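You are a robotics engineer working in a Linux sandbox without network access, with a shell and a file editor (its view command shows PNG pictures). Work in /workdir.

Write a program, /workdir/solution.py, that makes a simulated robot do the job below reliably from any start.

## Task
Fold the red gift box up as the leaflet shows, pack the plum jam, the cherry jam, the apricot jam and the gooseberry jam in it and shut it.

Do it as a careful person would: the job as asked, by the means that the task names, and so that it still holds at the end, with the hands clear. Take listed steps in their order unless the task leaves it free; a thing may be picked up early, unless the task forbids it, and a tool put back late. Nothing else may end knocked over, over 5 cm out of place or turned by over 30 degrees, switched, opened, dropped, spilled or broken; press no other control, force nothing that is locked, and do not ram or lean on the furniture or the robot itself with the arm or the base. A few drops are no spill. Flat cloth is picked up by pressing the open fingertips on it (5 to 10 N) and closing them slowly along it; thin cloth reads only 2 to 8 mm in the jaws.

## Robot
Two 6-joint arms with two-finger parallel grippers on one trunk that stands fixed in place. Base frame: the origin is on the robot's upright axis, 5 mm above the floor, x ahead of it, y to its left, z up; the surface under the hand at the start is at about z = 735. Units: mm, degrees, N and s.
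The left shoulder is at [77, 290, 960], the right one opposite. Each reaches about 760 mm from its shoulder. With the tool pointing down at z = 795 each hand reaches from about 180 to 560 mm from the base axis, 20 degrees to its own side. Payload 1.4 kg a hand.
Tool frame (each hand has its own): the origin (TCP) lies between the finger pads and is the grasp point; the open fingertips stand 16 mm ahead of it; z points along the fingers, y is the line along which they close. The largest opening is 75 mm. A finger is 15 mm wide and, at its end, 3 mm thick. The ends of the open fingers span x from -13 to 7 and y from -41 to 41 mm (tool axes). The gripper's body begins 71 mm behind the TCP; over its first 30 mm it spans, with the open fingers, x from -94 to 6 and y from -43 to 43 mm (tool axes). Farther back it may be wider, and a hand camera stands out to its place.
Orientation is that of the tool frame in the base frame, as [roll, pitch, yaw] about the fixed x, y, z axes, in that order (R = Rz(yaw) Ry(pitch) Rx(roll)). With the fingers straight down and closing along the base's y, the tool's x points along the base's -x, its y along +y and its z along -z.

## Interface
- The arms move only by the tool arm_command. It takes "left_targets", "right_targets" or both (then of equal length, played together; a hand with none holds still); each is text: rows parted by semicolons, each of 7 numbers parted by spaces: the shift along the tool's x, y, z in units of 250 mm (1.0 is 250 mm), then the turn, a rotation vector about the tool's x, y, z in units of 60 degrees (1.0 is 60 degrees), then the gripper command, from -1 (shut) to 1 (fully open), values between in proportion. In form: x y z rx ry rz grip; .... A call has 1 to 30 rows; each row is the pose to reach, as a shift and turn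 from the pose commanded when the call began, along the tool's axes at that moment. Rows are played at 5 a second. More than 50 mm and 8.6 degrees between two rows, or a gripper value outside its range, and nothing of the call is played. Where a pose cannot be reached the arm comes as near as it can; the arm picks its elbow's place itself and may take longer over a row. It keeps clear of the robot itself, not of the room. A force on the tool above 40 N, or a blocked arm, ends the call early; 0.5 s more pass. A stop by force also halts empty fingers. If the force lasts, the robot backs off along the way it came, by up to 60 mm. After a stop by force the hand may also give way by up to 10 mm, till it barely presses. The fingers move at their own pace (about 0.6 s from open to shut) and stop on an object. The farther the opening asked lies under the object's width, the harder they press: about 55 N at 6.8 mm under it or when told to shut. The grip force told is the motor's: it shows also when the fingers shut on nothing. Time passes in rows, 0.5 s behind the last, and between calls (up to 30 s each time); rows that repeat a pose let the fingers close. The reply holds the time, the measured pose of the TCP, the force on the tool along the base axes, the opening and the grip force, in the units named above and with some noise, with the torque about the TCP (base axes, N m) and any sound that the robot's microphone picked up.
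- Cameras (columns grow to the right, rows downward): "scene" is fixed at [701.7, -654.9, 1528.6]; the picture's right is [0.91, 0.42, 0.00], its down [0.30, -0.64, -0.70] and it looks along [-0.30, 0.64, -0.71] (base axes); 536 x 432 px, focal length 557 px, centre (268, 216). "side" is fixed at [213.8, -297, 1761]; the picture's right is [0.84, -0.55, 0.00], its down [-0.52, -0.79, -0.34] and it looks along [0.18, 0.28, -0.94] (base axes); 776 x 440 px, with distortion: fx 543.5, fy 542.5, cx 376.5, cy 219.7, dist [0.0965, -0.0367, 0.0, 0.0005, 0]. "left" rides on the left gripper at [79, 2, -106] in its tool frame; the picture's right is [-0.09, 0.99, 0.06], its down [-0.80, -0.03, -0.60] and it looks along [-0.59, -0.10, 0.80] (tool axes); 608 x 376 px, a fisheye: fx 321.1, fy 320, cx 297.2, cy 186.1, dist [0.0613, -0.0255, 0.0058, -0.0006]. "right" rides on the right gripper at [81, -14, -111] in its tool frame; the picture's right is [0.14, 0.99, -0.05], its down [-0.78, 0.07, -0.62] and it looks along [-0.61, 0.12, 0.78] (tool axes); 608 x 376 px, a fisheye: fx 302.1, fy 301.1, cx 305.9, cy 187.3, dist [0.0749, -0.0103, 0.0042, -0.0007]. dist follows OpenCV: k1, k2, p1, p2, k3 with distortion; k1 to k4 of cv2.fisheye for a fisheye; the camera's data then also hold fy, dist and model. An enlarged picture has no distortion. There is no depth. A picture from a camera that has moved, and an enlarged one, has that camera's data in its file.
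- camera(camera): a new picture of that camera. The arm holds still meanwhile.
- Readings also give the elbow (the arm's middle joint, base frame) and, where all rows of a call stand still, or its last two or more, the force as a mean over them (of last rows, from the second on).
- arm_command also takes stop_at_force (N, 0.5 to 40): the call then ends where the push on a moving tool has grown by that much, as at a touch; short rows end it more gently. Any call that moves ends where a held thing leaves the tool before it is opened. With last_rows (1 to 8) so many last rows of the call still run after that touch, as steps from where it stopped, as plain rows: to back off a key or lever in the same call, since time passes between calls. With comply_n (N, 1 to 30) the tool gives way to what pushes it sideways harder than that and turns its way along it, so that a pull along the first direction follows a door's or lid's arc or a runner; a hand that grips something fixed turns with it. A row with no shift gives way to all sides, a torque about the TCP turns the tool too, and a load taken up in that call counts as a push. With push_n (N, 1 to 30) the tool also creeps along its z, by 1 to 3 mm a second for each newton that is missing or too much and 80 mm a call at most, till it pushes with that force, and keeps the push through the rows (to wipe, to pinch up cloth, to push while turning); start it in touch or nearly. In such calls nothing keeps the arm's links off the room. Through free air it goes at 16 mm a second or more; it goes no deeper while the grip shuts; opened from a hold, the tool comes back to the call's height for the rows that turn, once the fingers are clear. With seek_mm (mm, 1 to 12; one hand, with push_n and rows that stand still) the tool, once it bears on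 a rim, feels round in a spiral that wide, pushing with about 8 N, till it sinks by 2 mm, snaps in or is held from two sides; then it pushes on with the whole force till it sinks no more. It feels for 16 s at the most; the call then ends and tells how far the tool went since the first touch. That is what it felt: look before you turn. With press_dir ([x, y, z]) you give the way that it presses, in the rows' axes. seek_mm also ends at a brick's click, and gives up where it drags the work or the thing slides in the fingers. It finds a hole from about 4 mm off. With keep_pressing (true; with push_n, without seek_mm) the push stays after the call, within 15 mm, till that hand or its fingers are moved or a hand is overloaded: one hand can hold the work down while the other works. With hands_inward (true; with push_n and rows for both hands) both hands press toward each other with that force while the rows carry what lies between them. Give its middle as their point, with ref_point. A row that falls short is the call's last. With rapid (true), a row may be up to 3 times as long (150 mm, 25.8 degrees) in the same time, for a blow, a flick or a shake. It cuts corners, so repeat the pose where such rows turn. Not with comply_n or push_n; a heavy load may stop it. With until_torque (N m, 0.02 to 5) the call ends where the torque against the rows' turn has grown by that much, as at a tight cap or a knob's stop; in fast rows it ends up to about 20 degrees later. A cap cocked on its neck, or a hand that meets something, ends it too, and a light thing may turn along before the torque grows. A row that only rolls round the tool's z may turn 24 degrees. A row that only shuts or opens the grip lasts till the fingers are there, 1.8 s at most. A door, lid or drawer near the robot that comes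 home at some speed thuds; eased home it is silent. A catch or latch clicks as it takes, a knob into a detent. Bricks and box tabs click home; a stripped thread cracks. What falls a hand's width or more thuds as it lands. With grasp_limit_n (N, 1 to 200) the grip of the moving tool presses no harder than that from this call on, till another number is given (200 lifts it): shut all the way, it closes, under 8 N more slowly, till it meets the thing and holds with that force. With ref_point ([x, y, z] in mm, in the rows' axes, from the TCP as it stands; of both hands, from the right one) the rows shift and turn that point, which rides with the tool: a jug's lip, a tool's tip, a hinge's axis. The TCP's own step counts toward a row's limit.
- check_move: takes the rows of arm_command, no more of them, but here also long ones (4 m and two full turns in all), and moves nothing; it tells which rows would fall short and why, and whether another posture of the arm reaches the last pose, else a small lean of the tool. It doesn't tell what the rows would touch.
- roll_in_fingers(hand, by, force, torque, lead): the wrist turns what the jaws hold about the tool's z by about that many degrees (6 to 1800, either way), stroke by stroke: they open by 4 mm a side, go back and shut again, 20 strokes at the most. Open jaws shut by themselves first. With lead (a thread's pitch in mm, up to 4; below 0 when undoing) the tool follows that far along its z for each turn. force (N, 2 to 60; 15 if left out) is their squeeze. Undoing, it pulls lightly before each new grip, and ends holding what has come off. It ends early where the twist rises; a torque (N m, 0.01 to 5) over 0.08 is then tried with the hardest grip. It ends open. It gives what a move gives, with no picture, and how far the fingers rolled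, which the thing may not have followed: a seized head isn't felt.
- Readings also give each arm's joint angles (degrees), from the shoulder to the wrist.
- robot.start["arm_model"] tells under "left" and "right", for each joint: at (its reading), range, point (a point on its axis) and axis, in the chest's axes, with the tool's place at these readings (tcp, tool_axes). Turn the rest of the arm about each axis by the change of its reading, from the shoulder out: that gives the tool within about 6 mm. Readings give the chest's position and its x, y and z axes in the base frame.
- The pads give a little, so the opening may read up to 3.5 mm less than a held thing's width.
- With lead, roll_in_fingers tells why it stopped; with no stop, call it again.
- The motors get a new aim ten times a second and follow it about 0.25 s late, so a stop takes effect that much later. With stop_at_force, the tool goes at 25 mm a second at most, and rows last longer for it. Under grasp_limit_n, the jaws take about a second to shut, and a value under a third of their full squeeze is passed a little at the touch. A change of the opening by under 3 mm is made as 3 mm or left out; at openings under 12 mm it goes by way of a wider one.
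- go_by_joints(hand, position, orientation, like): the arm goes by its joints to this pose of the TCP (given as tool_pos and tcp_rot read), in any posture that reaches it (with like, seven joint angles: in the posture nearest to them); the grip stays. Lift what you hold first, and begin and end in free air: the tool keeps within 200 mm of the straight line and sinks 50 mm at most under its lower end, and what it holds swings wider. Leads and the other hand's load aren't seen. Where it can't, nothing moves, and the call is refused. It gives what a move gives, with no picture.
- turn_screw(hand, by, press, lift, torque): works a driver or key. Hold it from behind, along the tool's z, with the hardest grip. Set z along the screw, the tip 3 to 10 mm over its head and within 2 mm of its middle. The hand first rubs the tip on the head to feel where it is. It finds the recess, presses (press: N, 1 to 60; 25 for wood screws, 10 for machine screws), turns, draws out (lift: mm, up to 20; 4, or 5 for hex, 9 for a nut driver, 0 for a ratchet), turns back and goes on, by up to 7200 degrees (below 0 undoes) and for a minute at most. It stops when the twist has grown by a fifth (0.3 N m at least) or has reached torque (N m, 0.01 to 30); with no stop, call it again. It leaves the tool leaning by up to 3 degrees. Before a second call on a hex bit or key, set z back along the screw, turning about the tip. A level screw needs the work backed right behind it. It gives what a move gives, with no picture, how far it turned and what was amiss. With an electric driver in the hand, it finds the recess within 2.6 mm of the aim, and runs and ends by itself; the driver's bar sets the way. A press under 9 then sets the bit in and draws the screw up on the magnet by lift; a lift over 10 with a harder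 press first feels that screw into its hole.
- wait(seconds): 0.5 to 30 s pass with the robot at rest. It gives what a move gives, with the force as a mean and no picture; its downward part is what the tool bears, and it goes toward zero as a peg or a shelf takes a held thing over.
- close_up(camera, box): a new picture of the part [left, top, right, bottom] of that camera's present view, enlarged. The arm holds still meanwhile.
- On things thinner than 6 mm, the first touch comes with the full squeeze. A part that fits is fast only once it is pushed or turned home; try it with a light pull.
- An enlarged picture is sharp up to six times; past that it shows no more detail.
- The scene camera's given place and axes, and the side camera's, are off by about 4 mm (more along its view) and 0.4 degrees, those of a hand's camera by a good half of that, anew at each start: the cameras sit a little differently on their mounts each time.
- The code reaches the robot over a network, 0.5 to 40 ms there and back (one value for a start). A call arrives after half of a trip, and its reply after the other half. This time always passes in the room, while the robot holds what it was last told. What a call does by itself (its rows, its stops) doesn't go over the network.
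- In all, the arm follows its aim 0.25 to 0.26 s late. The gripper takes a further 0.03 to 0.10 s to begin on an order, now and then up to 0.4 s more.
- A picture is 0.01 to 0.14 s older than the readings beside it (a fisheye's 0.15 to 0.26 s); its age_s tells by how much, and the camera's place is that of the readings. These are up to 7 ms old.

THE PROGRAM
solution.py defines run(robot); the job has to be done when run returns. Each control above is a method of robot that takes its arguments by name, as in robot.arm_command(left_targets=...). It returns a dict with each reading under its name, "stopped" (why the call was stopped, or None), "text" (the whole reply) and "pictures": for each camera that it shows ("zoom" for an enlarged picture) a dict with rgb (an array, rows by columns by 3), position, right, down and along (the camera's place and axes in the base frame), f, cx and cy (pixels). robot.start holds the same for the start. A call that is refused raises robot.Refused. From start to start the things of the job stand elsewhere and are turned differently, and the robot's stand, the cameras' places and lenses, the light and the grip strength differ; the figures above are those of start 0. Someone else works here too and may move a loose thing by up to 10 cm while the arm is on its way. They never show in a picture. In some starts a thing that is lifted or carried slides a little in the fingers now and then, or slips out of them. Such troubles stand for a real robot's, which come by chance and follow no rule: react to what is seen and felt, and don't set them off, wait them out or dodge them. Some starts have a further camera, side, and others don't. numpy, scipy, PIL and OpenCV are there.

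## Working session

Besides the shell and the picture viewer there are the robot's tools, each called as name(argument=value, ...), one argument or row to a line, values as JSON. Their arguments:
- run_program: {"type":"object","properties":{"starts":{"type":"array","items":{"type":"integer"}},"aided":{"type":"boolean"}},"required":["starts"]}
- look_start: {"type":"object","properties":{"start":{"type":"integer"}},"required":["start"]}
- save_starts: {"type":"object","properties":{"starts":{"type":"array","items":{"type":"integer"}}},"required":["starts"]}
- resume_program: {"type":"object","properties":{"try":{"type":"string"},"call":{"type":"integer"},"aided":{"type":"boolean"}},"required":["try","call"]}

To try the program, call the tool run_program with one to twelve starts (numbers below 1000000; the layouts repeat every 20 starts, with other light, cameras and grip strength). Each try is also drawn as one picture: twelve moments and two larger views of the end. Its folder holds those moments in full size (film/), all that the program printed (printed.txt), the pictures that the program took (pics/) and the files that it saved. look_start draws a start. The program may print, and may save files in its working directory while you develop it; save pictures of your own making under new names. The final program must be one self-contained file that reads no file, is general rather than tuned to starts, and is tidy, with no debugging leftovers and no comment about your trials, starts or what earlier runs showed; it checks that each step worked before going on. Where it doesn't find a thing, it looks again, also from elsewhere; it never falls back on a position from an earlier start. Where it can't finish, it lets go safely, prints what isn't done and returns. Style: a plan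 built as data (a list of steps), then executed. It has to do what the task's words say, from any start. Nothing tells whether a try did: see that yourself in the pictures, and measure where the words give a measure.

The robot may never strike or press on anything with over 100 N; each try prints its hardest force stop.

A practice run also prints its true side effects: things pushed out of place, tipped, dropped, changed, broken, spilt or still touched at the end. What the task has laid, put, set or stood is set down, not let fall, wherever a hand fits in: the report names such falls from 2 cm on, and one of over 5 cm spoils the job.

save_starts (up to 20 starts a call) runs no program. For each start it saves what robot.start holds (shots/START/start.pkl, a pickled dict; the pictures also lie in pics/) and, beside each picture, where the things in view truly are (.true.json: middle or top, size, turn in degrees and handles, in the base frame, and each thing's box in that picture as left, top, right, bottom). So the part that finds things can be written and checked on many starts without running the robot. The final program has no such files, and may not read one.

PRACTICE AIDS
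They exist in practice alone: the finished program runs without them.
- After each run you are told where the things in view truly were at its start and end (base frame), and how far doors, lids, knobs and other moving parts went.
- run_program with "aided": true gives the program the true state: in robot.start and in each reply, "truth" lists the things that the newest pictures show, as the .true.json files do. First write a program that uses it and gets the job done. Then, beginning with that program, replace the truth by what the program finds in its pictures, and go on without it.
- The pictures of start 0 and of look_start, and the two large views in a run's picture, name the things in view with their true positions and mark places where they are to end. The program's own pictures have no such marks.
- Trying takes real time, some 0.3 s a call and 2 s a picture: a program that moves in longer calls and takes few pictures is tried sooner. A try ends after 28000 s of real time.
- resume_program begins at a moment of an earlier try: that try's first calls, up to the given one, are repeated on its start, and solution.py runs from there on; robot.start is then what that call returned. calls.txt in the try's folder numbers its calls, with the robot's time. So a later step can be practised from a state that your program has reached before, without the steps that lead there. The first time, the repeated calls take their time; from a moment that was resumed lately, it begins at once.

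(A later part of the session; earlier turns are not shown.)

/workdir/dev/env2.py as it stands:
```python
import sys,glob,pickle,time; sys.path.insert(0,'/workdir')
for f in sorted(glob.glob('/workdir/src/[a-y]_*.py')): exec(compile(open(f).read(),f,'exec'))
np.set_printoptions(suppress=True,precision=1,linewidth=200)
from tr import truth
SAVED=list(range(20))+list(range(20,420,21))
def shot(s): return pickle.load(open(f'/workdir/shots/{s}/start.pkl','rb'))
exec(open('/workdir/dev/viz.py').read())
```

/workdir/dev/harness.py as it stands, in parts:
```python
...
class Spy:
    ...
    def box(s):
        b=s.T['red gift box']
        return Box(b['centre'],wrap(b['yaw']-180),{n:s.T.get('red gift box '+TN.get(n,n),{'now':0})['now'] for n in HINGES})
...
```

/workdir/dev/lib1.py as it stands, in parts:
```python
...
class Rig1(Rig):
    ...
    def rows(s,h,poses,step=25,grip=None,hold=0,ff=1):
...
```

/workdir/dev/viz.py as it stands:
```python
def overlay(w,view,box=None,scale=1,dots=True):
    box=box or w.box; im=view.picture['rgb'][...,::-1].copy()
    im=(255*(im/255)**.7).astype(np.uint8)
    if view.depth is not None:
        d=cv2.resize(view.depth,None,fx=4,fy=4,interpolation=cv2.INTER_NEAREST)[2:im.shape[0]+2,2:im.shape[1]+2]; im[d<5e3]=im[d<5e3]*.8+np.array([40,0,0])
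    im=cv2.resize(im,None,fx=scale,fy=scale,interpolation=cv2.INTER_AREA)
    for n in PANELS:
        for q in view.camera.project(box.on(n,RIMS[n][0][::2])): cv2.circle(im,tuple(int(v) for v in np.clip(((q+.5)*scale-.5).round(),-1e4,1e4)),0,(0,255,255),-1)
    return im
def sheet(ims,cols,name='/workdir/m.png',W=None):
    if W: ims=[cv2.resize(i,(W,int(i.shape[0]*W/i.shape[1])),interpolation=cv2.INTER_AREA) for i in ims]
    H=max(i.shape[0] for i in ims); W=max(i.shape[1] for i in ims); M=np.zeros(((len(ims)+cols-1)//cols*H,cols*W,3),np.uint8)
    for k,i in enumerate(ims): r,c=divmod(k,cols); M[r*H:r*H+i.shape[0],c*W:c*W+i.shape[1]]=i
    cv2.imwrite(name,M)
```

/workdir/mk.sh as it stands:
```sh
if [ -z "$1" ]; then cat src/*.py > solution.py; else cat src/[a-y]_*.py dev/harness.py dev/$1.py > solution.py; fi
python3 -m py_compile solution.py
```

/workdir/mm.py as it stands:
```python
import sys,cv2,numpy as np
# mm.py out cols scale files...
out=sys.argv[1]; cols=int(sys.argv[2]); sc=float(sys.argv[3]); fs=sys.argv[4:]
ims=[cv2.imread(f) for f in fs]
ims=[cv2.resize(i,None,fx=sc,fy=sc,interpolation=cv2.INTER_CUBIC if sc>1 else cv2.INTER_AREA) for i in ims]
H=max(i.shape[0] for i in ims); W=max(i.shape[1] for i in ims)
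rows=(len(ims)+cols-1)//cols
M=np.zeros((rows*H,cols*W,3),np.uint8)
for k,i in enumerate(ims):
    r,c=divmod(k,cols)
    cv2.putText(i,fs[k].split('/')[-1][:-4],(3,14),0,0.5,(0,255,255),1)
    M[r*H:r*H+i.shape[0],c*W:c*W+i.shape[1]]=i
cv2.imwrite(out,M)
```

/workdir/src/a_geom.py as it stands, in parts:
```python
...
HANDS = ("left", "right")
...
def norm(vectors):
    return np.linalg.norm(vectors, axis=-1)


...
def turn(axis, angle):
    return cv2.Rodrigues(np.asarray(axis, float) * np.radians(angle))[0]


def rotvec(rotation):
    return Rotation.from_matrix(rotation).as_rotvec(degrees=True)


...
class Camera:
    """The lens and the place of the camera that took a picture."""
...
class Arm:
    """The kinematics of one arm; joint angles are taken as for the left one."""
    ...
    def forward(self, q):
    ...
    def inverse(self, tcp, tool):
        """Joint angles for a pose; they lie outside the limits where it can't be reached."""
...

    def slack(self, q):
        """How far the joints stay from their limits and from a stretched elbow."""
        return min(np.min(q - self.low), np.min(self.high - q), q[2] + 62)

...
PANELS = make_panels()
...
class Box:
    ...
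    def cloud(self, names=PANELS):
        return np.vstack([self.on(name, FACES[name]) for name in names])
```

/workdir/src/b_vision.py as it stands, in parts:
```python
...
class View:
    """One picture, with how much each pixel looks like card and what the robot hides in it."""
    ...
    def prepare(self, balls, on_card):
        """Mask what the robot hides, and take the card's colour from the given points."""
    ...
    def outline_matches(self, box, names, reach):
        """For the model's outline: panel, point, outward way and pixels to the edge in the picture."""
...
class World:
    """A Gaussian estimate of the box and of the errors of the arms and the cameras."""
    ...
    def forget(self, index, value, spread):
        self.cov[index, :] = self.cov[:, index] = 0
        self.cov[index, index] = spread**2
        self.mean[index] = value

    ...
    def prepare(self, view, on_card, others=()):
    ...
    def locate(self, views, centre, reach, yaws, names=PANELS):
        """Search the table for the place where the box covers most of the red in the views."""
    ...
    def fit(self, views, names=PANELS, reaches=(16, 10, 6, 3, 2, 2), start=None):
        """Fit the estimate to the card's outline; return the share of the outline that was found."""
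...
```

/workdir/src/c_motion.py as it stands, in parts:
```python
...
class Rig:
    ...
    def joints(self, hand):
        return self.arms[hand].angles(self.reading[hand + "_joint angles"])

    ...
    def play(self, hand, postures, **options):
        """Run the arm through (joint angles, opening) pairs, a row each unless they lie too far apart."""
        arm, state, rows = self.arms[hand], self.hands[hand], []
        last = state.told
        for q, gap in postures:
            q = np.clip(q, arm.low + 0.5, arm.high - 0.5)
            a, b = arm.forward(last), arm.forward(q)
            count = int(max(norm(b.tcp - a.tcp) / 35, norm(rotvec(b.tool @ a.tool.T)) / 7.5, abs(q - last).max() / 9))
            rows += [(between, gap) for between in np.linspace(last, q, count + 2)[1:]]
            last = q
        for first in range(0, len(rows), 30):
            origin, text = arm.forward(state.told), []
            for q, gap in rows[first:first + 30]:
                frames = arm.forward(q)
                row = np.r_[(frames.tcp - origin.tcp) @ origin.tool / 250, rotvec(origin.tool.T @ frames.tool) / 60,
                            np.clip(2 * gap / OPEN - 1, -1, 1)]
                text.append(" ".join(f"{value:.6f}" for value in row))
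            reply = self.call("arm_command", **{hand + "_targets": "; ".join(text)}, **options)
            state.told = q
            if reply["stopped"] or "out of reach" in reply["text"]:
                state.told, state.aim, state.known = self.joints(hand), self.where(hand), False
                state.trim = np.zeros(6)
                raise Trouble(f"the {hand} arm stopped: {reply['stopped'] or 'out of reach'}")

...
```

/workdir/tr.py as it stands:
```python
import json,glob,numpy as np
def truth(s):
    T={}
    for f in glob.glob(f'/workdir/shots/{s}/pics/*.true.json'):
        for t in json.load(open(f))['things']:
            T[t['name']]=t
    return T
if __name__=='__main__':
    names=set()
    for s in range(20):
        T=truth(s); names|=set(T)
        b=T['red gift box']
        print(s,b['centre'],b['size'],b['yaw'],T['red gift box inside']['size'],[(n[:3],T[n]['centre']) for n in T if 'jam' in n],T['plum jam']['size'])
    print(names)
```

```bash
cd /workdir && ls runs runs/001*/pics runs/025_start16 && cat tr.py dev/viz.py mm.py
```

```text
runs:
002_start19
003_start10
005_start16
006_start16
007_start16
008_start314
009_start419
010_start419
011_start0
012_start0
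013_start0
014_start0
015_start0
016_start0
017_start0
018_start0
019_start0
020_start0
021_start0
022_start0
023_start2
024_start0
025_start14
025_start16
025_start9

runs/025_start16:
calls.txt
film
film.png
pics
printed.txt
solution.pyls: cannot access 'runs/001*/pics': No such file or directory
```

View /workdir/start0/pics/000_scene.png

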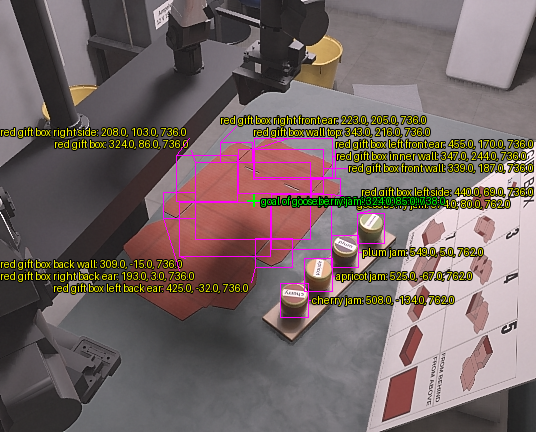

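```bash
cd /workdir && ls runs/00[2-9]*/pics runs/010*/pics | head -60; cat tr.py dev/viz.py mm.py; python3 -c "
import json;d=json.load(open('shots/16/pics/000_scene.true.json'));
for t in d: print(t)" | cut -c1-400
```

```text
runs/002_start19/pics:
000_left.json
000_left.png
000_right.json
000_right.png
000_scene.json
000_scene.png
000_side.json
000_side.png
001_zoom.json
001_zoom.png
002_zoom.json
002_zoom.png
003_zoom.json
003_zoom.png
004_zoom.json
004_zoom.png
005_zoom.json
005_zoom.png
006_zoom.json
006_zoom.png
007_zoom.json
007_zoom.png
008_zoom.json
008_zoom.png
009_zoom.json
009_zoom.png

runs/003_start10/pics:
000_left.json
000_left.png
000_right.json
000_right.png
000_scene.json
000_scene.png
000_side.json
000_side.png
003_scene.json
003_scene.png
004_zoom.json
004_zoom.png
005_zoom.json
005_zoom.png
006_zoom.json
006_zoom.png
007_zoom.json
007_zoom.png
008_side.json
008_side.png
009_zoom.json
009_zoom.png
010_zoom.json
010_zoom.png
011_zoom.json
011_zoom.png
012_zoom.json
012_zoom.png
014_left.json
014_left.png
017_left.json
import json,glob,numpy as np
def truth(s):
    T={}
    for f in glob.glob(f'/workdir/shots/{s}/pics/*.true.json'):
        for t in json.load(open(f))['things']:
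            T[t['name']]=t
    return T
if __name__=='__main__':
    names=set()
    for s in range(20):
        T=truth(s); names|=set(T)
        b=T['red gift box']
        print(s,b['centre'],b['size'],b['yaw'],T['red gift box inside']['size'],[(n[:3],T[n]['centre']) for n in T if 'jam' in n],T['plum jam']['size'])
    print(names)
def overlay(w,view,box=None,scale=1,dots=True):
    box=box or w.box; im=view.picture['rgb'][...,::-1].copy()
    im=(255*(im/255)**.7).astype(np.uint8)
    if view.depth is not None:
        d=cv2.resize(view.depth,None,fx=4,fy=4,interpolation=cv2.INTER_NEAREST)[2:im.shape[0]+2,2:im.shape[1]+2]; im[d<5e3]=im[d<5e3]*.8+np.array([40,0,0])
    im=cv2.resize(im,None,fx=scale,fy=scale,interpolation=cv2.INTER_AREA)
    for n in PANELS:
        for q in view.camera.project(box.on(n,RIMS[n][0][::2])): cv2.circle(im,tuple(int(v) for v in np.clip(((q+.5)*scale-.5).round(),-1e4,1e4)),0,(0,255,255),-1)
    return im
def sheet(ims,cols,name='/workdir/m.png',W=None):
    if W: ims=[cv2.resize(i,(W,int(i.shape[0]*W/i.shape[1])),interpolation=cv2.INTER_AREA) for i in ims]
    H=max(i.shape[0] for i in ims); W=max(i.shape[1] for i in ims); M=np.zeros(((len(ims)+cols-1)//cols*H,cols*W,3),np.uint8)
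    for k,i in enumerate(ims): r,c=divmod(k,cols); M[r*H:r*H+i.shape[0],c*W:c*W+i.shape[1]]=i
    cv2.imwrite(name,M)
import sys,cv2,numpy as np
# mm.py out cols scale files...
out=sys.argv[1]; cols=int(sys.argv[2]); sc=float(sys.argv[3]); fs=sys.argv[4:]
ims=[cv2.imread(f) for f in fs]
ims=[cv2.resize(i,None,fx=sc,fy=sc,interpolation=cv2.INTER_CUBIC if sc>1 else cv2.INTER_AREA) for i in ims]
H=max(i.shape[0] for i in ims); W=max(i.shape[1] for i in ims)
rows=(len(ims)+cols-1)//cols
M=np.zeros((rows*H,cols*W,3),np.uint8)
for k,i in enumerate(ims):
    r,c=divmod(k,cols)
    cv2.putText(i,fs[k].split('/')[-1][:-4],(3,14),0,0.5,(0,255,255),1)
    M[r*H:r*H+i.shape[0],c*W:c*W+i.shape[1]]=i
cv2.imwrite(out,M)
time_s
things
```

```bash
cd /workdir && python3 mm.py m.png 3 0.8 runs/002_start19/pics/00[1-9]_zoom.png; python3 -c "
from tr import truth
for t in truth(16).values(): print(t)" | cut -c1-330
```

```text
{'name': 'red gift box', 'centre': [386.0, -31.0, 736.0], 'size': [183.0, 153.0, 3.0], 'yaw': 179.0, 'tilt': 0, 'foot_top_z': [735.0, 738.0], 'box': [135, 108, 286, 241]}
{'name': 'plum jam', 'centre': [597.0, -182.0, 763.0], 'size': [41.0, 41.0, 41.0], 'yaw': 37.0, 'tilt': 0, 'foot_top_z': [742.0, 784.0]}
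{'name': 'red gift box inside', 'top': [386.0, -33.0, 738.0], 'size': [156.0, 116.0], 'yaw': 179.0}
{'name': 'cherry jam', 'centre': [645.0, -10.0, 763.0], 'size': [41.0, 41.0, 41.0], 'yaw': -122.0, 'tilt': 0, 'foot_top_z': [742.0, 784.0], 'box': [251, 299, 277, 332]}
{'name': 'apricot jam', 'centre': [617.0, -100.0, 763.0], 'size': [41.0, 41.0, 41.0], 'yaw': 0.0, 'tilt': 0, 'foot_top_z': [742.0, 784.0]}
{'name': 'gooseberry jam', 'centre': [566.0, -290.0, 763.0], 'size': [41.0, 41.0, 41.0], 'yaw': -155.0, 'tilt': 0, 'foot_top_z': [742.0, 784.0], 'box': [78, 279, 112, 315]}
{'name': 'red gift box right front ear', 'centre': [272.0, 74.0, 736.0], 'handles': [[277.0, 97.0, 736.0]], 'moves': 'turns', 'axis': [1.0, -0.03, 0.0], 'pivot': [271.0, 45.0, 736.0], 'now': -0.0, 'shut_open': [90.0, 0.0], 'box': [269, 61, 331, 107]}
{'name': 'red gift box lid', 'centre': [381.0, -230.0, 736.0], 'moves': 'turns', 'axis': [-1.0, 0.03, 0.0], 'pivot': [383.0, -159.0, 736.0], 'now': 0.0, 'shut_open': [90.0, 0.0], 'box': [7, 130, 146, 250]}
{'name': 'red gift box right side', 'centre': [269.0, -28.0, 736.0], 'moves': 'turns', 'axis': [0.03, 1.0, 0.0], 'pivot': [295.0, -29.0, 736.0], 'now': 0.0, 'shut_open': [90.0, 0.0], 'box': [123, 61, 275, 125]}
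{'name': 'red gift box back wall', 'centre': [384.0, -133.0, 736.0], 'moves': 'turns', 'axis': [-1.0, 0.03, 0.0], 'pivot': [384.0, -108.0, 736.0], 'now': -0.0, 'shut_open': [90.0, 0.0], 'box': [96, 122, 178, 245]}
{'name': 'red gift box left lid wing', 'centre': [488.0, -236.0, 736.0], 'handles': [[503.0, -248.0, 736.0]], 'moves': 'turns', 'axis': [-0.03, -1.0, 0.0], 'pivot': [468.0, -233.0, 736.0], 'now': 0.0, 'shut_open': [90.0, 0.0], 'box': [69, 239, 143, 268]}
{'name': 'red gift box lid flap', 'centre': [379.0, -323.0, 736.0], 'handles': [[379.0, -337.0, 736.0]], 'moves': 'turns', 'axis': [-1.0, 0.03, 0.0], 'pivot': [380.0, -302.0, 736.0], 'now': 0.0, 'shut_open': [90.0, 0.0], 'box': [-8, 148, 64, 244]}
{'name': 'red gift box right lid wing', 'centre': [275.0, -231.0, 736.0], 'handles': [[259.0, -242.0, 736.0]], 'moves': 'turns', 'axis': [0.03, 1.0, 0.0], 'pivot': [294.0, -228.0, 736.0], 'now': 0.0, 'shut_open': [90.0, 0.0], 'box': [3, 99, 97, 149]}
{'name': 'red gift box front wall', 'centre': [389.0, 71.0, 736.0], 'moves': 'turns', 'axis': [1.0, -0.03, 0.0], 'pivot': [388.0, 46.0, 736.0], 'now': -0.0, 'shut_open': [90.0, 0.0], 'box': [276, 104, 326, 235]}
{'name': 'red gift box wall top', 'centre': [390.0, 100.0, 736.0], 'moves': 'turns', 'axis': [1.0, -0.03, 0.0], 'pivot': [390.0, 97.0, 736.0], 'now': -0.0, 'shut_open': [90.0, 0.0], 'box': [322, 108, 332, 230]}
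{'name': 'red gift box left back ear', 'centre': [501.0, -136.0, 736.0], 'handles': [[490.0, -157.0, 736.0]], 'moves': 'turns', 'axis': [-1.0, 0.03, 0.0], 'pivot': [502.0, -107.0, 736.0], 'now': 0.0, 'shut_open': [90.0, 0.0], 'box': [145, 242, 174, 264]}
```

View /workdir/m.png

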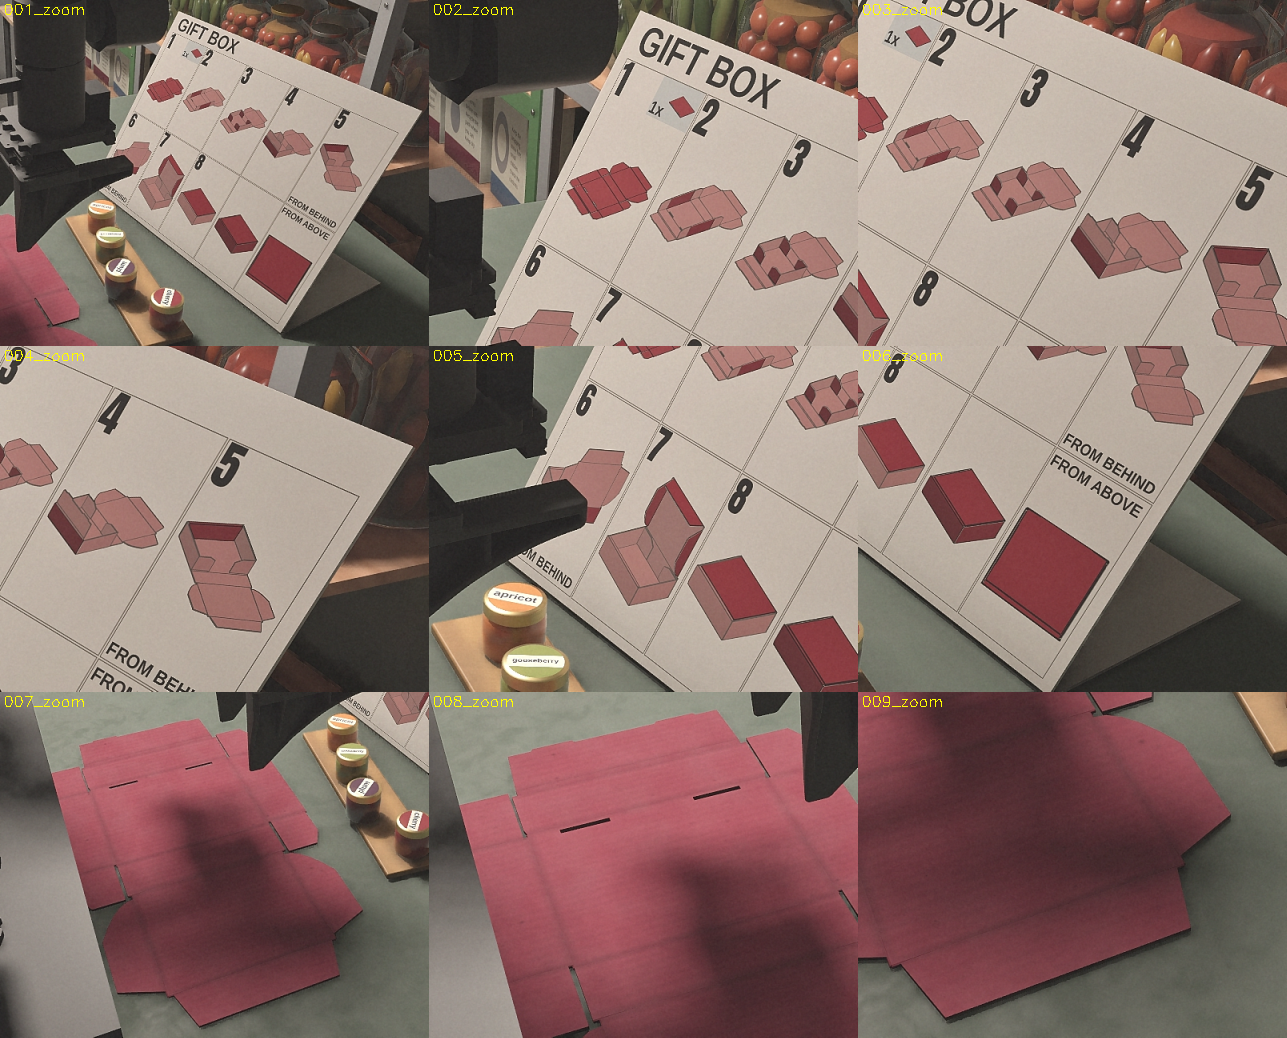

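```bash
cd /workdir && python3 - <<'E'
p='src/c_motion.py'; s=open(p).read()
old=s[s.index("            a, b = arm.forward(last), arm.forward(q)\n"):s.index("            last = q\n")]
s=s.replace(old,"            rows += [(between, gap) for between in arm.rows(last, q)]\n")
open(p,'w').write(s)
p='src/a_geom.py'; s=open(p).read()
s=s.replace('''    def slack(self, q):''','''    def rows(self, start, end):
        """The fewest even steps between two postures of which each fits into a row."""
        for count in itertools.count(int(abs(end - start).max() / 9) + 1):
            postures = np.linspace(start, end, count + 1)
            frames = [self.forward(q) for q in postures]
            if all(norm(b.tcp - a.tcp) < 40 and norm(rotvec(b.tool @ a.tool.T)) < 8
                   for a, b in zip(frames, frames[1:])):
                return postures[1:]

    def slack(self, q):''')
open(p,'w').write(s)
E
sh mk.sh x1
```

```text
(no output)
```

run_program(
  starts=[16],
  aided=true,
)

```text
start 16: the program ran to its end; ended at 110 s after 70 calls; force stops 0; side effects: none; picture: runs/026_start16/film.png
truly, at the start (base frame, mm): red gift box middle [386.0, -31.0, 736.0], turned 179.0 degrees; plum jam middle [597.0, -182.0, 763.0], turned 37.0 degrees; red gift box inside top [386.0, -33.0, 738.0], turned 179.0 degrees; cherry jam middle [645.0, -10.0, 763.0], turned -122.0 degrees; apricot jam middle [617.0, -100.0, 763.0], turned 0.0 degrees; gooseberry jam middle [566.0, -290.0, 763.0], turned -155.0 degrees; red gift box right front ear middle [272.0, 74.0, 736.0], turned to -0.0 degrees (shut 90.0, open 0.0); red gift box lid middle [381.0, -230.0, 736.0], turned to 0.0 degrees (shut 90.0, open 0.0); red gift box right side middle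 [269.0, -28.0, 736.0], turned to 0.0 degrees (shut 90.0, open 0.0); red gift box back wall middle [384.0, -133.0, 736.0], turned to -0.0 degrees (shut 90.0, open 0.0); red gift box left lid wing middle [488.0, -236.0, 736.0], turned to 0.0 degrees (shut 90.0, open 0.0); red gift box lid flap middle [379.0, -323.0, 736.0], turned to 0.0 degrees (shut 90.0, open 0.0); red gift box right lid wing middle [275.0, -231.0, 736.0], turned to 0.0 degrees (shut 90.0, open 0.0); red gift box front wall middle [389.0, 71.0, 736.0], turned to -0.0 degrees (shut 90.0, open 0.0); red gift box wall top middle [390.0, 100.0, 736.0], turned to -0.0 degrees (shut 90.0, open 0.0); red gift box left back ear middle [501.0, -136.0, 736.0], turned to 0.0 degrees (shut 90.0, open 0.0)
truly, at the end (base frame, mm): red gift box middle [386.0, -31.0, 736.0], turned 179.0 degrees; plum jam middle [597.0, -182.0, 763.0], turned 37.0 degrees; red gift box inside top [386.0, -33.0, 738.0], turned 179.0 degrees; cherry jam middle [645.0, -10.0, 763.0], turned -122.0 degrees; apricot jam middle [617.0, -100.0, 763.0], turned 0.0 degrees; gooseberry jam middle [566.0, -290.0, 763.0], turned -155.0 degrees; red gift box lid flap middle [379.0, -323.0, 736.0], turned to 0.0 degrees (shut 90.0, open 0.0); red gift box right lid wing middle [275.0, -231.0, 736.0], turned to 0.0 degrees (shut 90.0, open 0.0); red gift box lid middle [381.0, -230.0, 736.0], turned to 0.0 degrees (shut 90.0, open 0.0); red gift box left lid wing middle [488.0, -236.0, 736.0], turned to 0.0 degrees (shut 90.0, open 0.0); red gift box right back ear middle [267.0, -130.0, 736.0], turned to 0.0 degrees (shut 90.0, open 0.0); red gift box back wall middle [384.0, -133.0, 736.0], turned to -0.0 degrees (shut 90.0, open 0.0);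 red gift box inner wall middle [390.0, 128.0, 736.0], turned to -0.0 degrees (shut 90.0, open 0.0); red gift box wall top middle [390.0, 100.0, 736.0], turned to -0.0 degrees (shut 90.0, open 0.0); red gift box left back ear middle [501.0, -136.0, 736.0], turned to 0.0 degrees (shut 90.0, open 0.0); red gift box right front ear middle [272.0, 74.0, 736.0], turned to -0.0 degrees (shut 90.0, open 0.0)
truly, parts that move: red gift box right front ear turns from 90 (shut) to 0 (open) degrees: -0 at the start, -0 to -0 on the way, -0 at the end; red gift box lid turns from 90 (shut) to 0 (open) degrees: 0 at the start, 0 to 0 on the way, 0 at the end; red gift box right side turns from 90 (shut) to 0 (open) degrees: 0 at the start, 0 to 0 on the way, 0 at the end; red gift box back wall turns from 90 (shut) to 0 (open) degrees: -0 at the start, -0 to -0 on the way, -0 at the end; red gift box left lid wing turns from 90 (shut) to 0 (open) degrees: 0 at the start, 0 to 0 on the way, 0 at the end; red gift box lid flap turns from 90 (shut) to 0 (open) degrees: 0 at the start, 0 to 0 on the way, 0 at the end; red gift box right lid wing turns from 90 (shut) to 0 (open) degrees: 0 at the start, 0 to 0 on the way, 0 at the end; red gift box front wall turns from 90 (shut) to 0 (open) degrees: -0 at the start, -0 to -0 on the way, -0 at the end
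69.98638534545898
```

```bash
cd /workdir && cat > dev/an16.py <<'E'
exec(open('/workdir/dev/env2.py').read())
def load(run,name='cal'):
    d=pickle.load(open(f'/workdir/runs/{run}/{name}.pkl','rb')); return d,[View(*v) for v in d['views']]
def calib(run,pick=None,verbose=True):
    d,vs=load(run); st=d['start']; arms={h:Arm(h,st) for h in HANDS}; w=World(arms,739)
    fx=[v for v in vs if v.source not in HANDS]; hv=[v for v in vs if v.source in HANDS]
    if pick: hv=[v for k,v in enumerate(hv) if k%10 in pick]
    tab=np.array([[x,y,740] for x in range(150,560,10) for y in range(-450,350,10)])
    for v in fx: w.prepare(v,tab)
    w.locate(fx,np.array([350,0]),250,range(-180,180,5)); m0,c0=w.mean.copy(),w.cov.copy()
    w.fit(fx)
    for v in hv:
        w.prepare(v,w.box.cloud()); s=w.fit([v],reaches=(25,16,10,6,3,2))
        if verbose: print(v.source,round(s,2),len(v.close),w['box'],w[v.source+' offsets'],v.play)
    m1=w.mean.copy(); w.mean,w.cov=m0,c0
    for v in hv: v.play=np.zeros(6)
    s=w.fit(fx+hv,reaches=(6,4,3,2,2,1.5),start=m1)
    return w,fx,hv,s
if __name__=='__main__':
    t0=time.time(); w,fx,hv,s=calib(sys.argv[1]); print(s,time.time()-t0)
    np.set_printoptions(precision=2)
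    sd=np.sqrt(np.diag(w.cov))
    for n in w.SPREAD:
        if n!='hinges': print(n,w[n],sd[w.slot[n]])
    for v in hv: print(v.source,v.play,round(v.close.mean(),2))
    sheet([overlay(w,v) for v in hv[:6]+hv[10:16]],3,W=500)
E
python3 dev/an16.py 026_start16
```

```text
left 1.0 252 [390.4 -26.7 737.5  -1.2] [ 0.2 -0.7  0.7 -1.2  0.8  2.9] [ 0. -0.  0. -0.  0.  0.]
left 0.98 200 [392.9 -28.3 736.3  -1.2] [-0.2 -0.8  0.5 -1.3  0.5  2.8] [-0.1  0.1  0.1  0.  -0.   0.1]
left 0.96 311 [394.8 -30.4 735.   -1.1] [-0.2 -0.3  0.2 -1.6  0.5  2.7] [ 0.   0.  -0.   0.   0.1 -0.2]
left 1.0 172 [395.  -30.3 735.3  -1.1] [-0.2 -0.2  0.1 -1.7  0.4  2.7] [-0.1 -0.  -0.  -0.1 -0.   0.2]
left 1.0 235 [394.9 -30.  734.9  -1.1] [-0.2 -0.4  0.2 -1.7  0.5  2.7] [ 0.  -0.1 -0.1 -0.   0.   0. ]
left 0.99 179 [395.1 -29.9 735.5  -1.1] [-0.2 -0.4  0.1 -1.7  0.4  2.7] [ 0.1  0.1  0.   0.1 -0.1 -0.1]
left 1.0 200 [395.2 -29.8 735.5  -1.1] [-0.3 -0.4  0.  -1.6  0.4  2.6] [-0.  -0.1 -0.1  0.   0.  -0.1]
left 1.0 170 [395.3 -29.8 735.3  -1.1] [-0.3 -0.3  0.  -1.6  0.4  2.6] [ 0.   0.   0.  -0.   0.1  0. ]
left 1.0 229 [395.5 -29.8 735.4  -1.1] [-0.3 -0.3 -0.  -1.6  0.5  2.6] [-0.   0.   0.   0.   0.1  0.1]
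left 1.0 217 [395.4 -29.8 735.2  -1.1] [-0.2 -0.3 -0.  -1.7  0.5  2.6] [ 0.  -0.1 -0.1 -0.1  0.1 -0. ]
right 0.99 239 [393.1 -31.6 734.6  -1.4] [ 1.1  1.8 -0.7  1.1 -1.6  0.6] [ 0.  0. -0.  0. -0.  0.]
right 1.0 211 [388.8 -35.2 735.2  -2. ] [ 0.4  2.2 -0.8  1.7 -2.  -0.7] [ 0.  -0.1 -0.1  0.  -0.  -0. ]
right 0.97 200 [385.8 -37.3 736.5  -2.4] [ 0.7  1.4 -0.4  2.3 -2.  -0.8] [ 0.1  0.   0.  -0.  -0.   0.1]
right 1.0 229 [384.2 -38.1 737.1  -2.7] [ 0.8  0.9 -0.5  2.4 -2.  -0.9] [-0.   0.1 -0.  -0.1 -0.1  0.1]
right 1.0 232 [384.  -38.3 736.6  -2.7] [ 0.9  0.4 -0.3  2.3 -2.  -0.9] [ 0.1  0.1  0.1 -0.1 -0.  -0. ]
right 0.99 199 [383.9 -38.2 736.7  -2.7] [ 0.9  0.4 -0.3  2.3 -2.  -0.9] [ 0.   0.  -0.  -0.1  0.  -0.1]
right 1.0 173 [383.9 -38.3 736.8  -2.7] [ 1.   0.4 -0.3  2.3 -2.  -0.9] [ 0.1  0.1  0.   0.1  0.  -0.1]
right 1.0 201 [384.  -38.3 736.9  -2.7] [ 1.   0.4 -0.3  2.3 -2.  -0.9] [-0.  0.  0.  0.  0. -0.]
right 1.0 168 [383.9 -38.3 736.9  -2.7] [ 1.   0.4 -0.3  2.3 -2.  -0.9] [-0.1  0.   0.   0.  -0.   0.2]
right 1.0 194 [384.  -38.3 737.   -2.7] [ 1.   0.4 -0.3  2.3 -2.  -0.9] [ 0.1  0.  -0.  -0.1 -0.1 -0.2]
0.9935327405012127 1.9151875972747803
box [383.68 -38.19 737.26  -2.69] [0.64 0.9  1.43 0.11]
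scene [-7.15 -9.69  5.18  0.52  1.18  1.14] [1.78 1.5  1.28 0.06 0.1  0.11]
side [ 2.58 -4.93 -0.06 -0.04  0.37  1.19] [2.65 3.12 1.5  0.13 0.11 0.11]
left [-1.    0.27 -2.01 -0.18  0.23  0.16] [0.63 0.64 0.79 0.08 0.15 0.2 ]
right [-1.78 -1.24  2.41  0.05  0.03  0.11] [0.64 0.61 0.7  0.08 0.15 0.2 ]
left offsets [ 1.44 -1.    0.34 -1.6   0.43  2.76] [0.12 0.38 0.52 0.26 0.09 0.27]
right offsets [ 0.95  0.34 -0.29  2.36 -1.98 -0.92] [0.14 0.33 0.52 0.27 0.08 0.27]
left sag [0.   0.1  0.02 0.37 0.32 0.07] [0.   0.03 0.09 0.26 0.36 0.5 ]
right sag [ 0.   -0.01  0.03  0.27 -0.03 -0.  ] [0.   0.03 0.09 0.25 0.36 0.5 ]
left [ 0.12 -0.03  0.   -0.01 -0.05  0.  ] 1.0
left [-0.07  0.09  0.07  0.02 -0.01  0.19] 0.98
left [ 0.   -0.02 -0.07  0.07  0.07 -0.29] 0.95
left [-0.09  0.03  0.01 -0.1  -0.05  0.22] 1.0
left [ 0.03 -0.06 -0.02 -0.07  0.03 -0.  ] 1.0
left [ 0.07  0.08  0.05  0.06 -0.2  -0.04] 0.99
left [-0.09 -0.13 -0.05  0.1  -0.04 -0.15] 1.0
left [ 0.03  0.05  0.02 -0.03  0.11  0.05] 1.0
left [ 0.03  0.05  0.02 -0.    0.1   0.12] 1.0
left [-0.   -0.09 -0.03 -0.06  0.04 -0.09] 1.0
right [-0.09 -0.04  0.02  0.13  0.07  0.05] 0.99
right [-0.04 -0.11 -0.15 -0.05  0.03 -0.1 ] 1.0
right [ 0.04  0.02  0.06 -0.03  0.02  0.15] 0.97
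right [-0.1  -0.02 -0.06  0.01 -0.11  0.1 ] 1.0
right [ 0.09  0.09  0.07 -0.07  0.02 -0.03] 1.0
right [ 0.02 -0.01 -0.03 -0.06  0.05 -0.09] 0.99
right [ 0.06  0.05  0.04  0.12  0.01 -0.11] 1.0
right [-0.01  0.02  0.03  0.01  0.01 -0.01] 1.0
right [-0.07  0.    0.01  0.03 -0.01  0.22] 1.0
right [ 0.12  0.01 -0.   -0.07 -0.08 -0.18] 1.0
```

View /workdir/m.png

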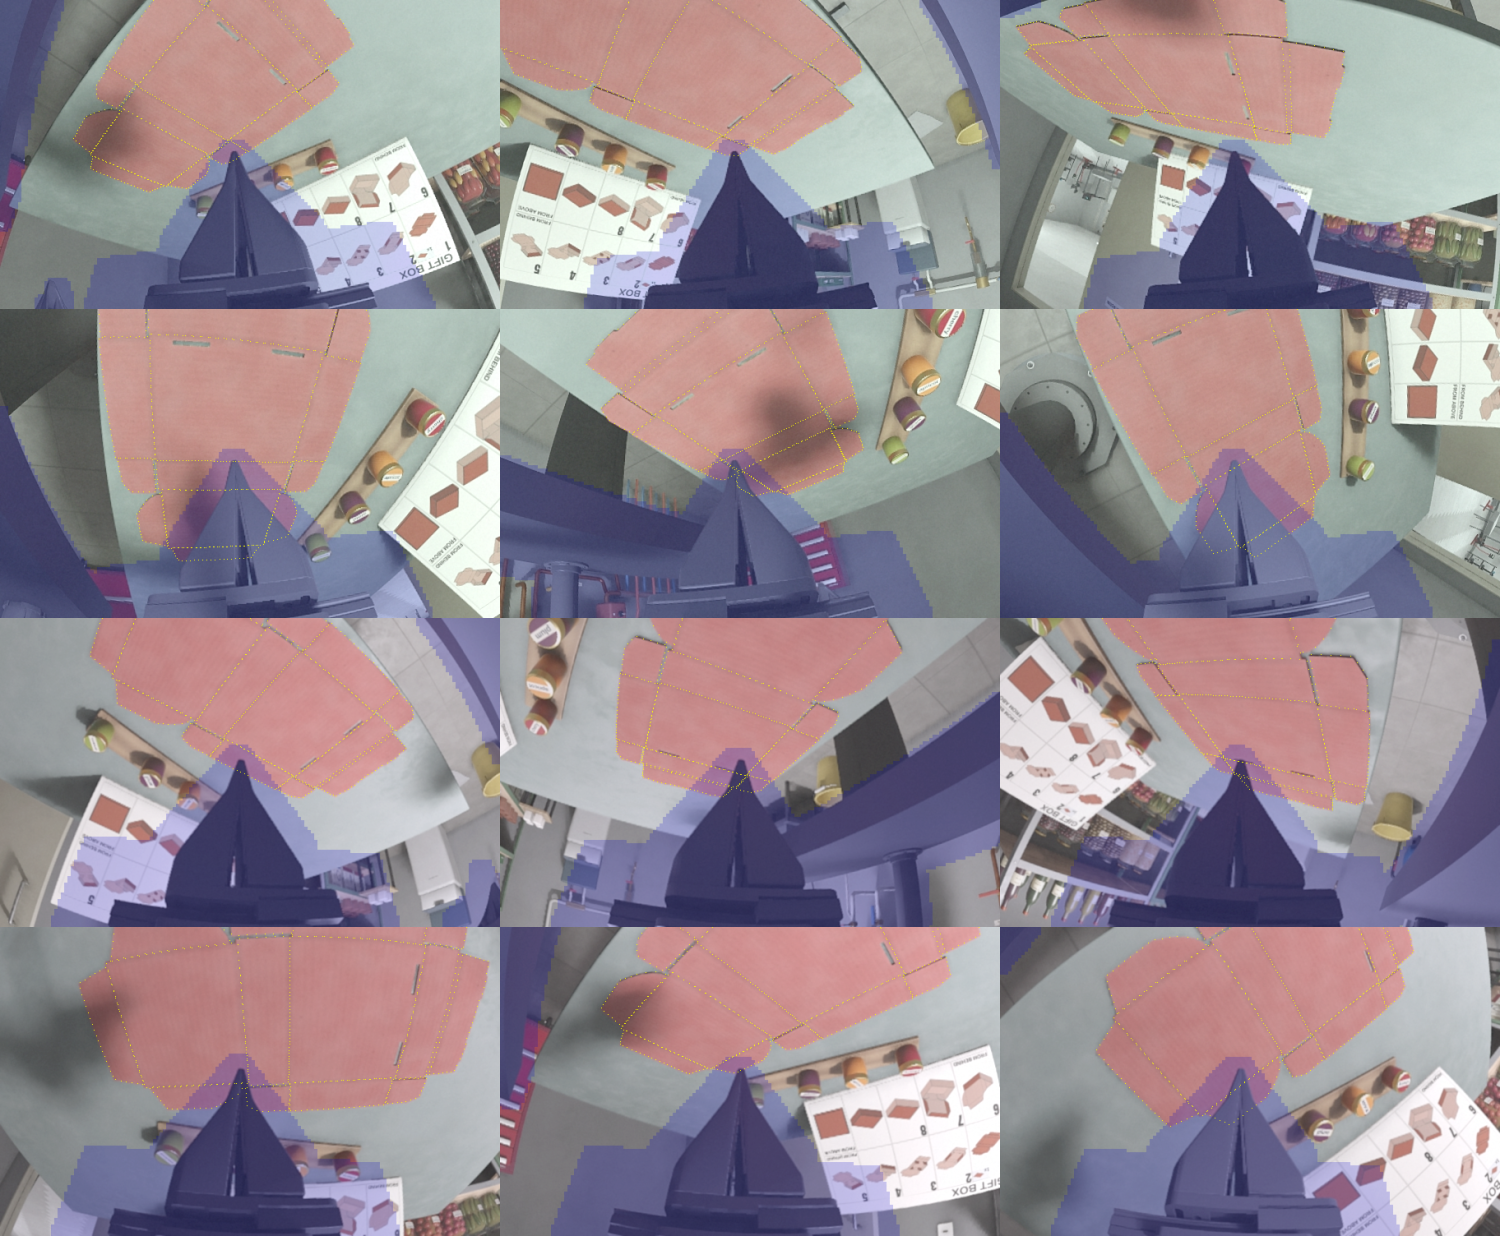

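```bash
cd /workdir && cat > dev/an17.py <<'E'
__name__='x'
exec(open('/workdir/dev/an16.py').read())
print({tuple(truth(s)['red gift box']['size']) for s in SAVED})
run=sys.argv[1]
w,fx,hv,s=calib(run,verbose=False)
d,_=load(run)
T={t['name']:t for t in d['start']['truth']}
print(T['red gift box']['centre'],[t['axis'] for t in T.values() if 'axis' in t][:2])
print({k:v for k,v in d['start']['arm_model']['left'].items() if k=='point'},d['start']['arm_model']['right']['point'][:2],d['start']['chest position'])
tb=np.array(eval(sys.argv[2]))
b=w.box; R=turn(Z,tb[3]-b.yaw)
np.set_printoptions(precision=2)
w.PLAY=np.ones(6)*3; cov=w.cov.copy(); mean=w.mean.copy()
for v in hv:
    w.cov=cov*1e-6; w.mean=mean.copy(); w.fit([v],reaches=(2,1.5,1.5))
    c0=Camera(v.picture); place=tb[:3]+R@(v.camera.place-b.place); axes=R@v.camera.axes
    arm=w.arms[v.source]; q=v.joints[v.source]; f=arm.forward(q); ch=axes@c0.axes.T
    tcp=place+ch@(f.tcp-c0.place); tool=ch@f.tool
    print(v.source[0],q.round(),'dq',arm.inverse(tcp,tool)-q,'dtcp',(tcp-f.tcp).round(1),'drot',(rotvec(ch)@f.tool).round(1))
E
python3 dev/an17.py 026_start16 "[386,-31.2,736.2,-1.45]"
```

```text
{(183.0, 153.0, 3.0)}
[386.0, -31.0, 736.0] [[1.0, -0.03, 0.0], [-1.0, 0.03, 0.0]]
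{'point': [[60.0, 300.0, -40.9], [74.3, 286.0, 0.0], [74.3, 286.0, 0.0], [131.3, 230.0, 251.6], [310.4, 54.2, 226.4], [338.6, 26.5, 152.5], [310.7, 54.3, 117.1]]} [[60.0, -300.0, -40.9], [79.5, -295.4, 0.0]] [-0.0, -0.1, 960.2]
l [ 44.  15.  -0. -30.   0.   0.] dq [ 1.22 -1.71  2.2  -1.97  0.99  3.62] dtcp [-6.2 -4.5  0.4] drot [-0.6 -1.5 -2.5]
l [ 62.  33. -14. -19.  25.  99.] dq [ 1.05  0.23  0.15 -0.47  0.62  4.2 ] dtcp [-2.5 -6.8 -1.6] drot [ 0.6 -0.5 -3.3]
l [ 36. -17.  63. -87.  -2.  32.] dq [ 1.53 -2.37  1.15 -0.13  1.7   3.45] dtcp [-4.3 -2.7  4.6] drot [ 0.2 -1.5 -2.3]
l [ 47.  41. -25. -21.   0. -34.] dq [ 0.69 -1.88  3.55 -3.2   0.59  3.59] dtcp [-5.4 -2.6 -2. ] drot [-1.3 -1.  -2.9]
l [ 25.  33. -14. -19. -25. -98.] dq [ 0.3  -1.9   3.04 -2.86  0.37  2.98] dtcp [-3.1  0.5 -0.5] drot [-1.4  0.5 -2. ]
l [ 68.  36. -18. -22.  25. -39.] dq [ 1.12 -0.83  1.87 -1.87  0.4   3.51] dtcp [-8.4 -3.1 -3. ] drot [-1.  -0.8 -2.8]
l [ 16.  26.  -3. -27. -25.  37.] dq [ 0.48 -1.62  1.89 -1.74  0.86  3.  ] dtcp [-1.4 -2.2  0.9] drot [ 0.1 -1.4 -2. ]
l [ 41.  23.   3. -36.  -0.  98.] dq [ 1.05 -0.44  0.56 -0.76  1.03  3.69] dtcp [-0.7 -5.   0.6] drot [ 0.8 -0.7 -2.7]
l [ 46.  23.   3. -37.   1. -98.] dq [ 0.65 -1.34  2.02 -1.98  0.43  3.28] dtcp [-4.4 -0.   0.5] drot [-1.3  0.4 -2.7]
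l [ 39.  40. -20. -19.  -0.   0.] dq [ 0.86 -1.86  3.12 -2.91  0.82  3.36] dtcp [-4.1 -4.5 -1.4] drot [-0.8 -1.7 -2.5]
r [-30.  -2.  18. -31.  -0.  -1.] dq [ 0.74  1.86 -0.81  1.67 -1.64  0.14] dtcp [ 1.4 -9.1 -5.2] drot [1.8 2.7 0.5]
r [ -8.  18.   7. -24.  25. 102.] dq [-0.52  2.73 -3.04  2.75 -2.03 -1.19] dtcp [ 1.  -2.8 -3.8] drot [-2.8  1.5  1.7]
r [-38. -24.  67. -84.  -2.  32.] dq [ 1.8   3.68 -0.95  0.02 -0.62  0.83] dtcp [ 5.2 -9.1 -9.3] drot [-0.   3.3  0.4]
r [-24.  17.  12. -33.   1. -33.] dq [ 0.31  2.05 -1.77  2.31 -2.07 -0.22] dtcp [ 1.2 -7.8 -3.9] drot [3.2 1.  0.5]
r [ -52.   18.    7.  -24.  -25. -102.] dq [ 1.05  0.77  0.2   0.87 -2.07  0.46] dtcp [  5.9 -12.6  -4. ] drot [ 1.6 -2.4 -0.3]
r [  5.  13.  15. -29.  25. -31.] dq [-0.36  2.44 -2.    2.25 -1.89 -1.22] dtcp [ 0.  -2.2 -5.4] drot [3.  1.2 2. ]
r [-60.  19.   7. -27. -25.  35.] dq [ 1.04  1.57 -0.88  1.54 -2.21  0.25] dtcp [ 7.8 -9.  -0.3] drot [ 0.4  3.3 -0.3]
r [-33.   8.  22. -41.  -0.  97.] dq [ 0.32  2.33 -1.6   1.97 -1.99 -0.39] dtcp [ 2.3 -7.7 -5.2] drot [-2.9  1.7  0.6]
r [-26.   8.  23. -41.   1. -97.] dq [ 0.39  1.5  -0.52  1.5  -1.84  0.04] dtcp [-0.5 -8.7 -8.4] drot [ 2.2 -2.2  0.3]
r [-35.  34. -10. -23.  -0.   0.] dq [ 0.66  2.   -2.05  2.48 -2.11 -0.39] dtcp [ 3.6 -9.7 -2.7] drot [2.1 2.5 1. ]
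```

```bash
cd /workdir && cat > dev/an18.py <<'E'
__name__='x'
exec(open('/workdir/dev/an16.py').read())
run=sys.argv[1]
w,fx,hv,s=calib(run,verbose=False)
tb=np.array(eval(sys.argv[2]))
np.set_printoptions(precision=2)
def res(w,vs):
    out=[]
    for v in vs:
        p,pt,way,miss,sc=v.outline_matches(w.box,PANELS,2); out.append((np.nanmedian(miss),1.48*np.nanmedian(abs(miss-np.nanmedian(miss)))))
    return np.array(out).T
print(res(w,fx+hv))
w2=World(w.arms,739)
for i in range(4): w2.forget(i,tb[i],.3 if i<3 else .1)
w2.fit(fx+hv,reaches=(6,6,4,3,2,2,1.5,1.5),start=w.mean.copy())
print(res(w2,fx+hv))
for n in w.SPREAD:
    if n!='hinges': print(n,w2[n])
for v in hv: print(v.source[0],v.joints[v.source].round(),v.play)
E
python3 dev/an18.py 026_start16 "[386,-31.2,736.2,-1.45]"
```

```text
[[ 0.01 -0.   -0.03  0.01  0.04  0.02  0.03  0.03 -0.02 -0.01  0.01 -0.   -0.03 -0.04  0.   -0.01  0.02  0.02 -0.    0.    0.03  0.  ]
 [ 0.29  0.19  0.19  0.16  0.25  0.18  0.25  0.24  0.2   0.15  0.19  0.25  0.15  0.24  0.21  0.19  0.19  0.15  0.19  0.17  0.27  0.17]]
[[ 0.01  0.   -0.05 -0.01  0.06  0.02  0.04  0.04 -0.04 -0.    0.01 -0.01 -0.   -0.06 -0.06  0.01  0.03  0.03  0.01 -0.    0.03  0.01]
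 [ 0.28  0.18  0.21  0.19  0.24  0.22  0.31  0.27  0.2   0.16  0.19  0.29  0.14  0.36  0.42  0.25  0.17  0.14  0.19  0.17  0.26  0.18]]
box [385.8  -31.53 736.2   -1.82]
scene [-2.52 -4.4   0.77  0.48  0.61  0.49]
side [ 1.31 -3.77 -0.06 -0.12  0.07  0.37]
left [-1.23  0.52 -2.74 -0.17  0.28  0.21]
right [-1.57 -2.85  5.22  0.08  0.02  0.1 ]
left offsets [ 0.64 -1.65  1.2  -2.01  0.39  2.85]
right offsets [ 0.29  1.72 -1.76  2.89 -1.99 -0.72]
left sag [0.   0.12 0.05 0.33 0.48 0.1 ]
right sag [ 0.   -0.07  0.    0.34 -0.33 -0.03]
l [ 44.  15.  -0. -30.   0.   0.] [ 0.12 -0.07 -0.01  0.01 -0.05  0.  ]
l [ 62.  33. -14. -19.  25.  99.] [-0.01  0.07  0.07  0.05 -0.01  0.33]
l [ 36. -17.  63. -87.  -2.  32.] [-0.01 -0.02 -0.14  0.07  0.13 -0.33]
l [ 47.  41. -25. -21.   0. -34.] [-0.07  0.06  0.03 -0.12 -0.08  0.22]
l [ 25.  33. -14. -19. -25. -98.] [-0.   -0.05  0.01 -0.08  0.05 -0.11]
l [ 68.  36. -18. -22.  25. -39.] [ 0.14  0.05  0.04  0.09 -0.26  0.04]
l [ 16.  26.  -3. -27. -25.  37.] [-0.22 -0.15 -0.05  0.13 -0.03 -0.25]
l [ 41.  23.   3. -36.  -0.  98.] [ 0.02  0.06  0.02 -0.06  0.13  0.09]
l [ 46.  23.   3. -37.   1. -98.] [ 0.1   0.08  0.02 -0.03  0.15  0.19]
l [ 39.  40. -20. -19.  -0.   0.] [-0.05 -0.06  0.   -0.08 -0.   -0.16]
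r [-30.  -2.  18. -31.  -0.  -1.] [-0.08  0.02  0.05  0.03  0.09  0.03]
r [ -8.  18.   7. -24.  25. 102.] [-0.12 -0.12 -0.18 -0.03  0.04 -0.21]
r [-38. -24.  67. -84.  -2.  32.] [0.14 0.01 0.13 0.   0.07 0.1 ]
r [-24.  17.  12. -33.   1. -33.] [-0.12 -0.05 -0.1   0.07 -0.08  0.12]
r [ -52.   18.    7.  -24.  -25. -102.] [ 0.15  0.09  0.06 -0.1  -0.01  0.08]
r [  5.  13.  15. -29.  25. -31.] [-0.17  0.04  0.   -0.12  0.12 -0.22]
r [-60.  19.   7. -27. -25.  35.] [ 0.16  0.08  0.07  0.09 -0.1   0.02]
r [-33.   8.  22. -41.  -0.  97.] [0.03 0.01 0.01 0.02 0.02 0.05]
r [-26.   8.  23. -41.   1. -97.] [-0.11 -0.01  0.01  0.06  0.01  0.2 ]
r [-35.  34. -10. -23.  -0.   0.] [ 0.12 -0.05 -0.07 -0.01 -0.16 -0.17]
```

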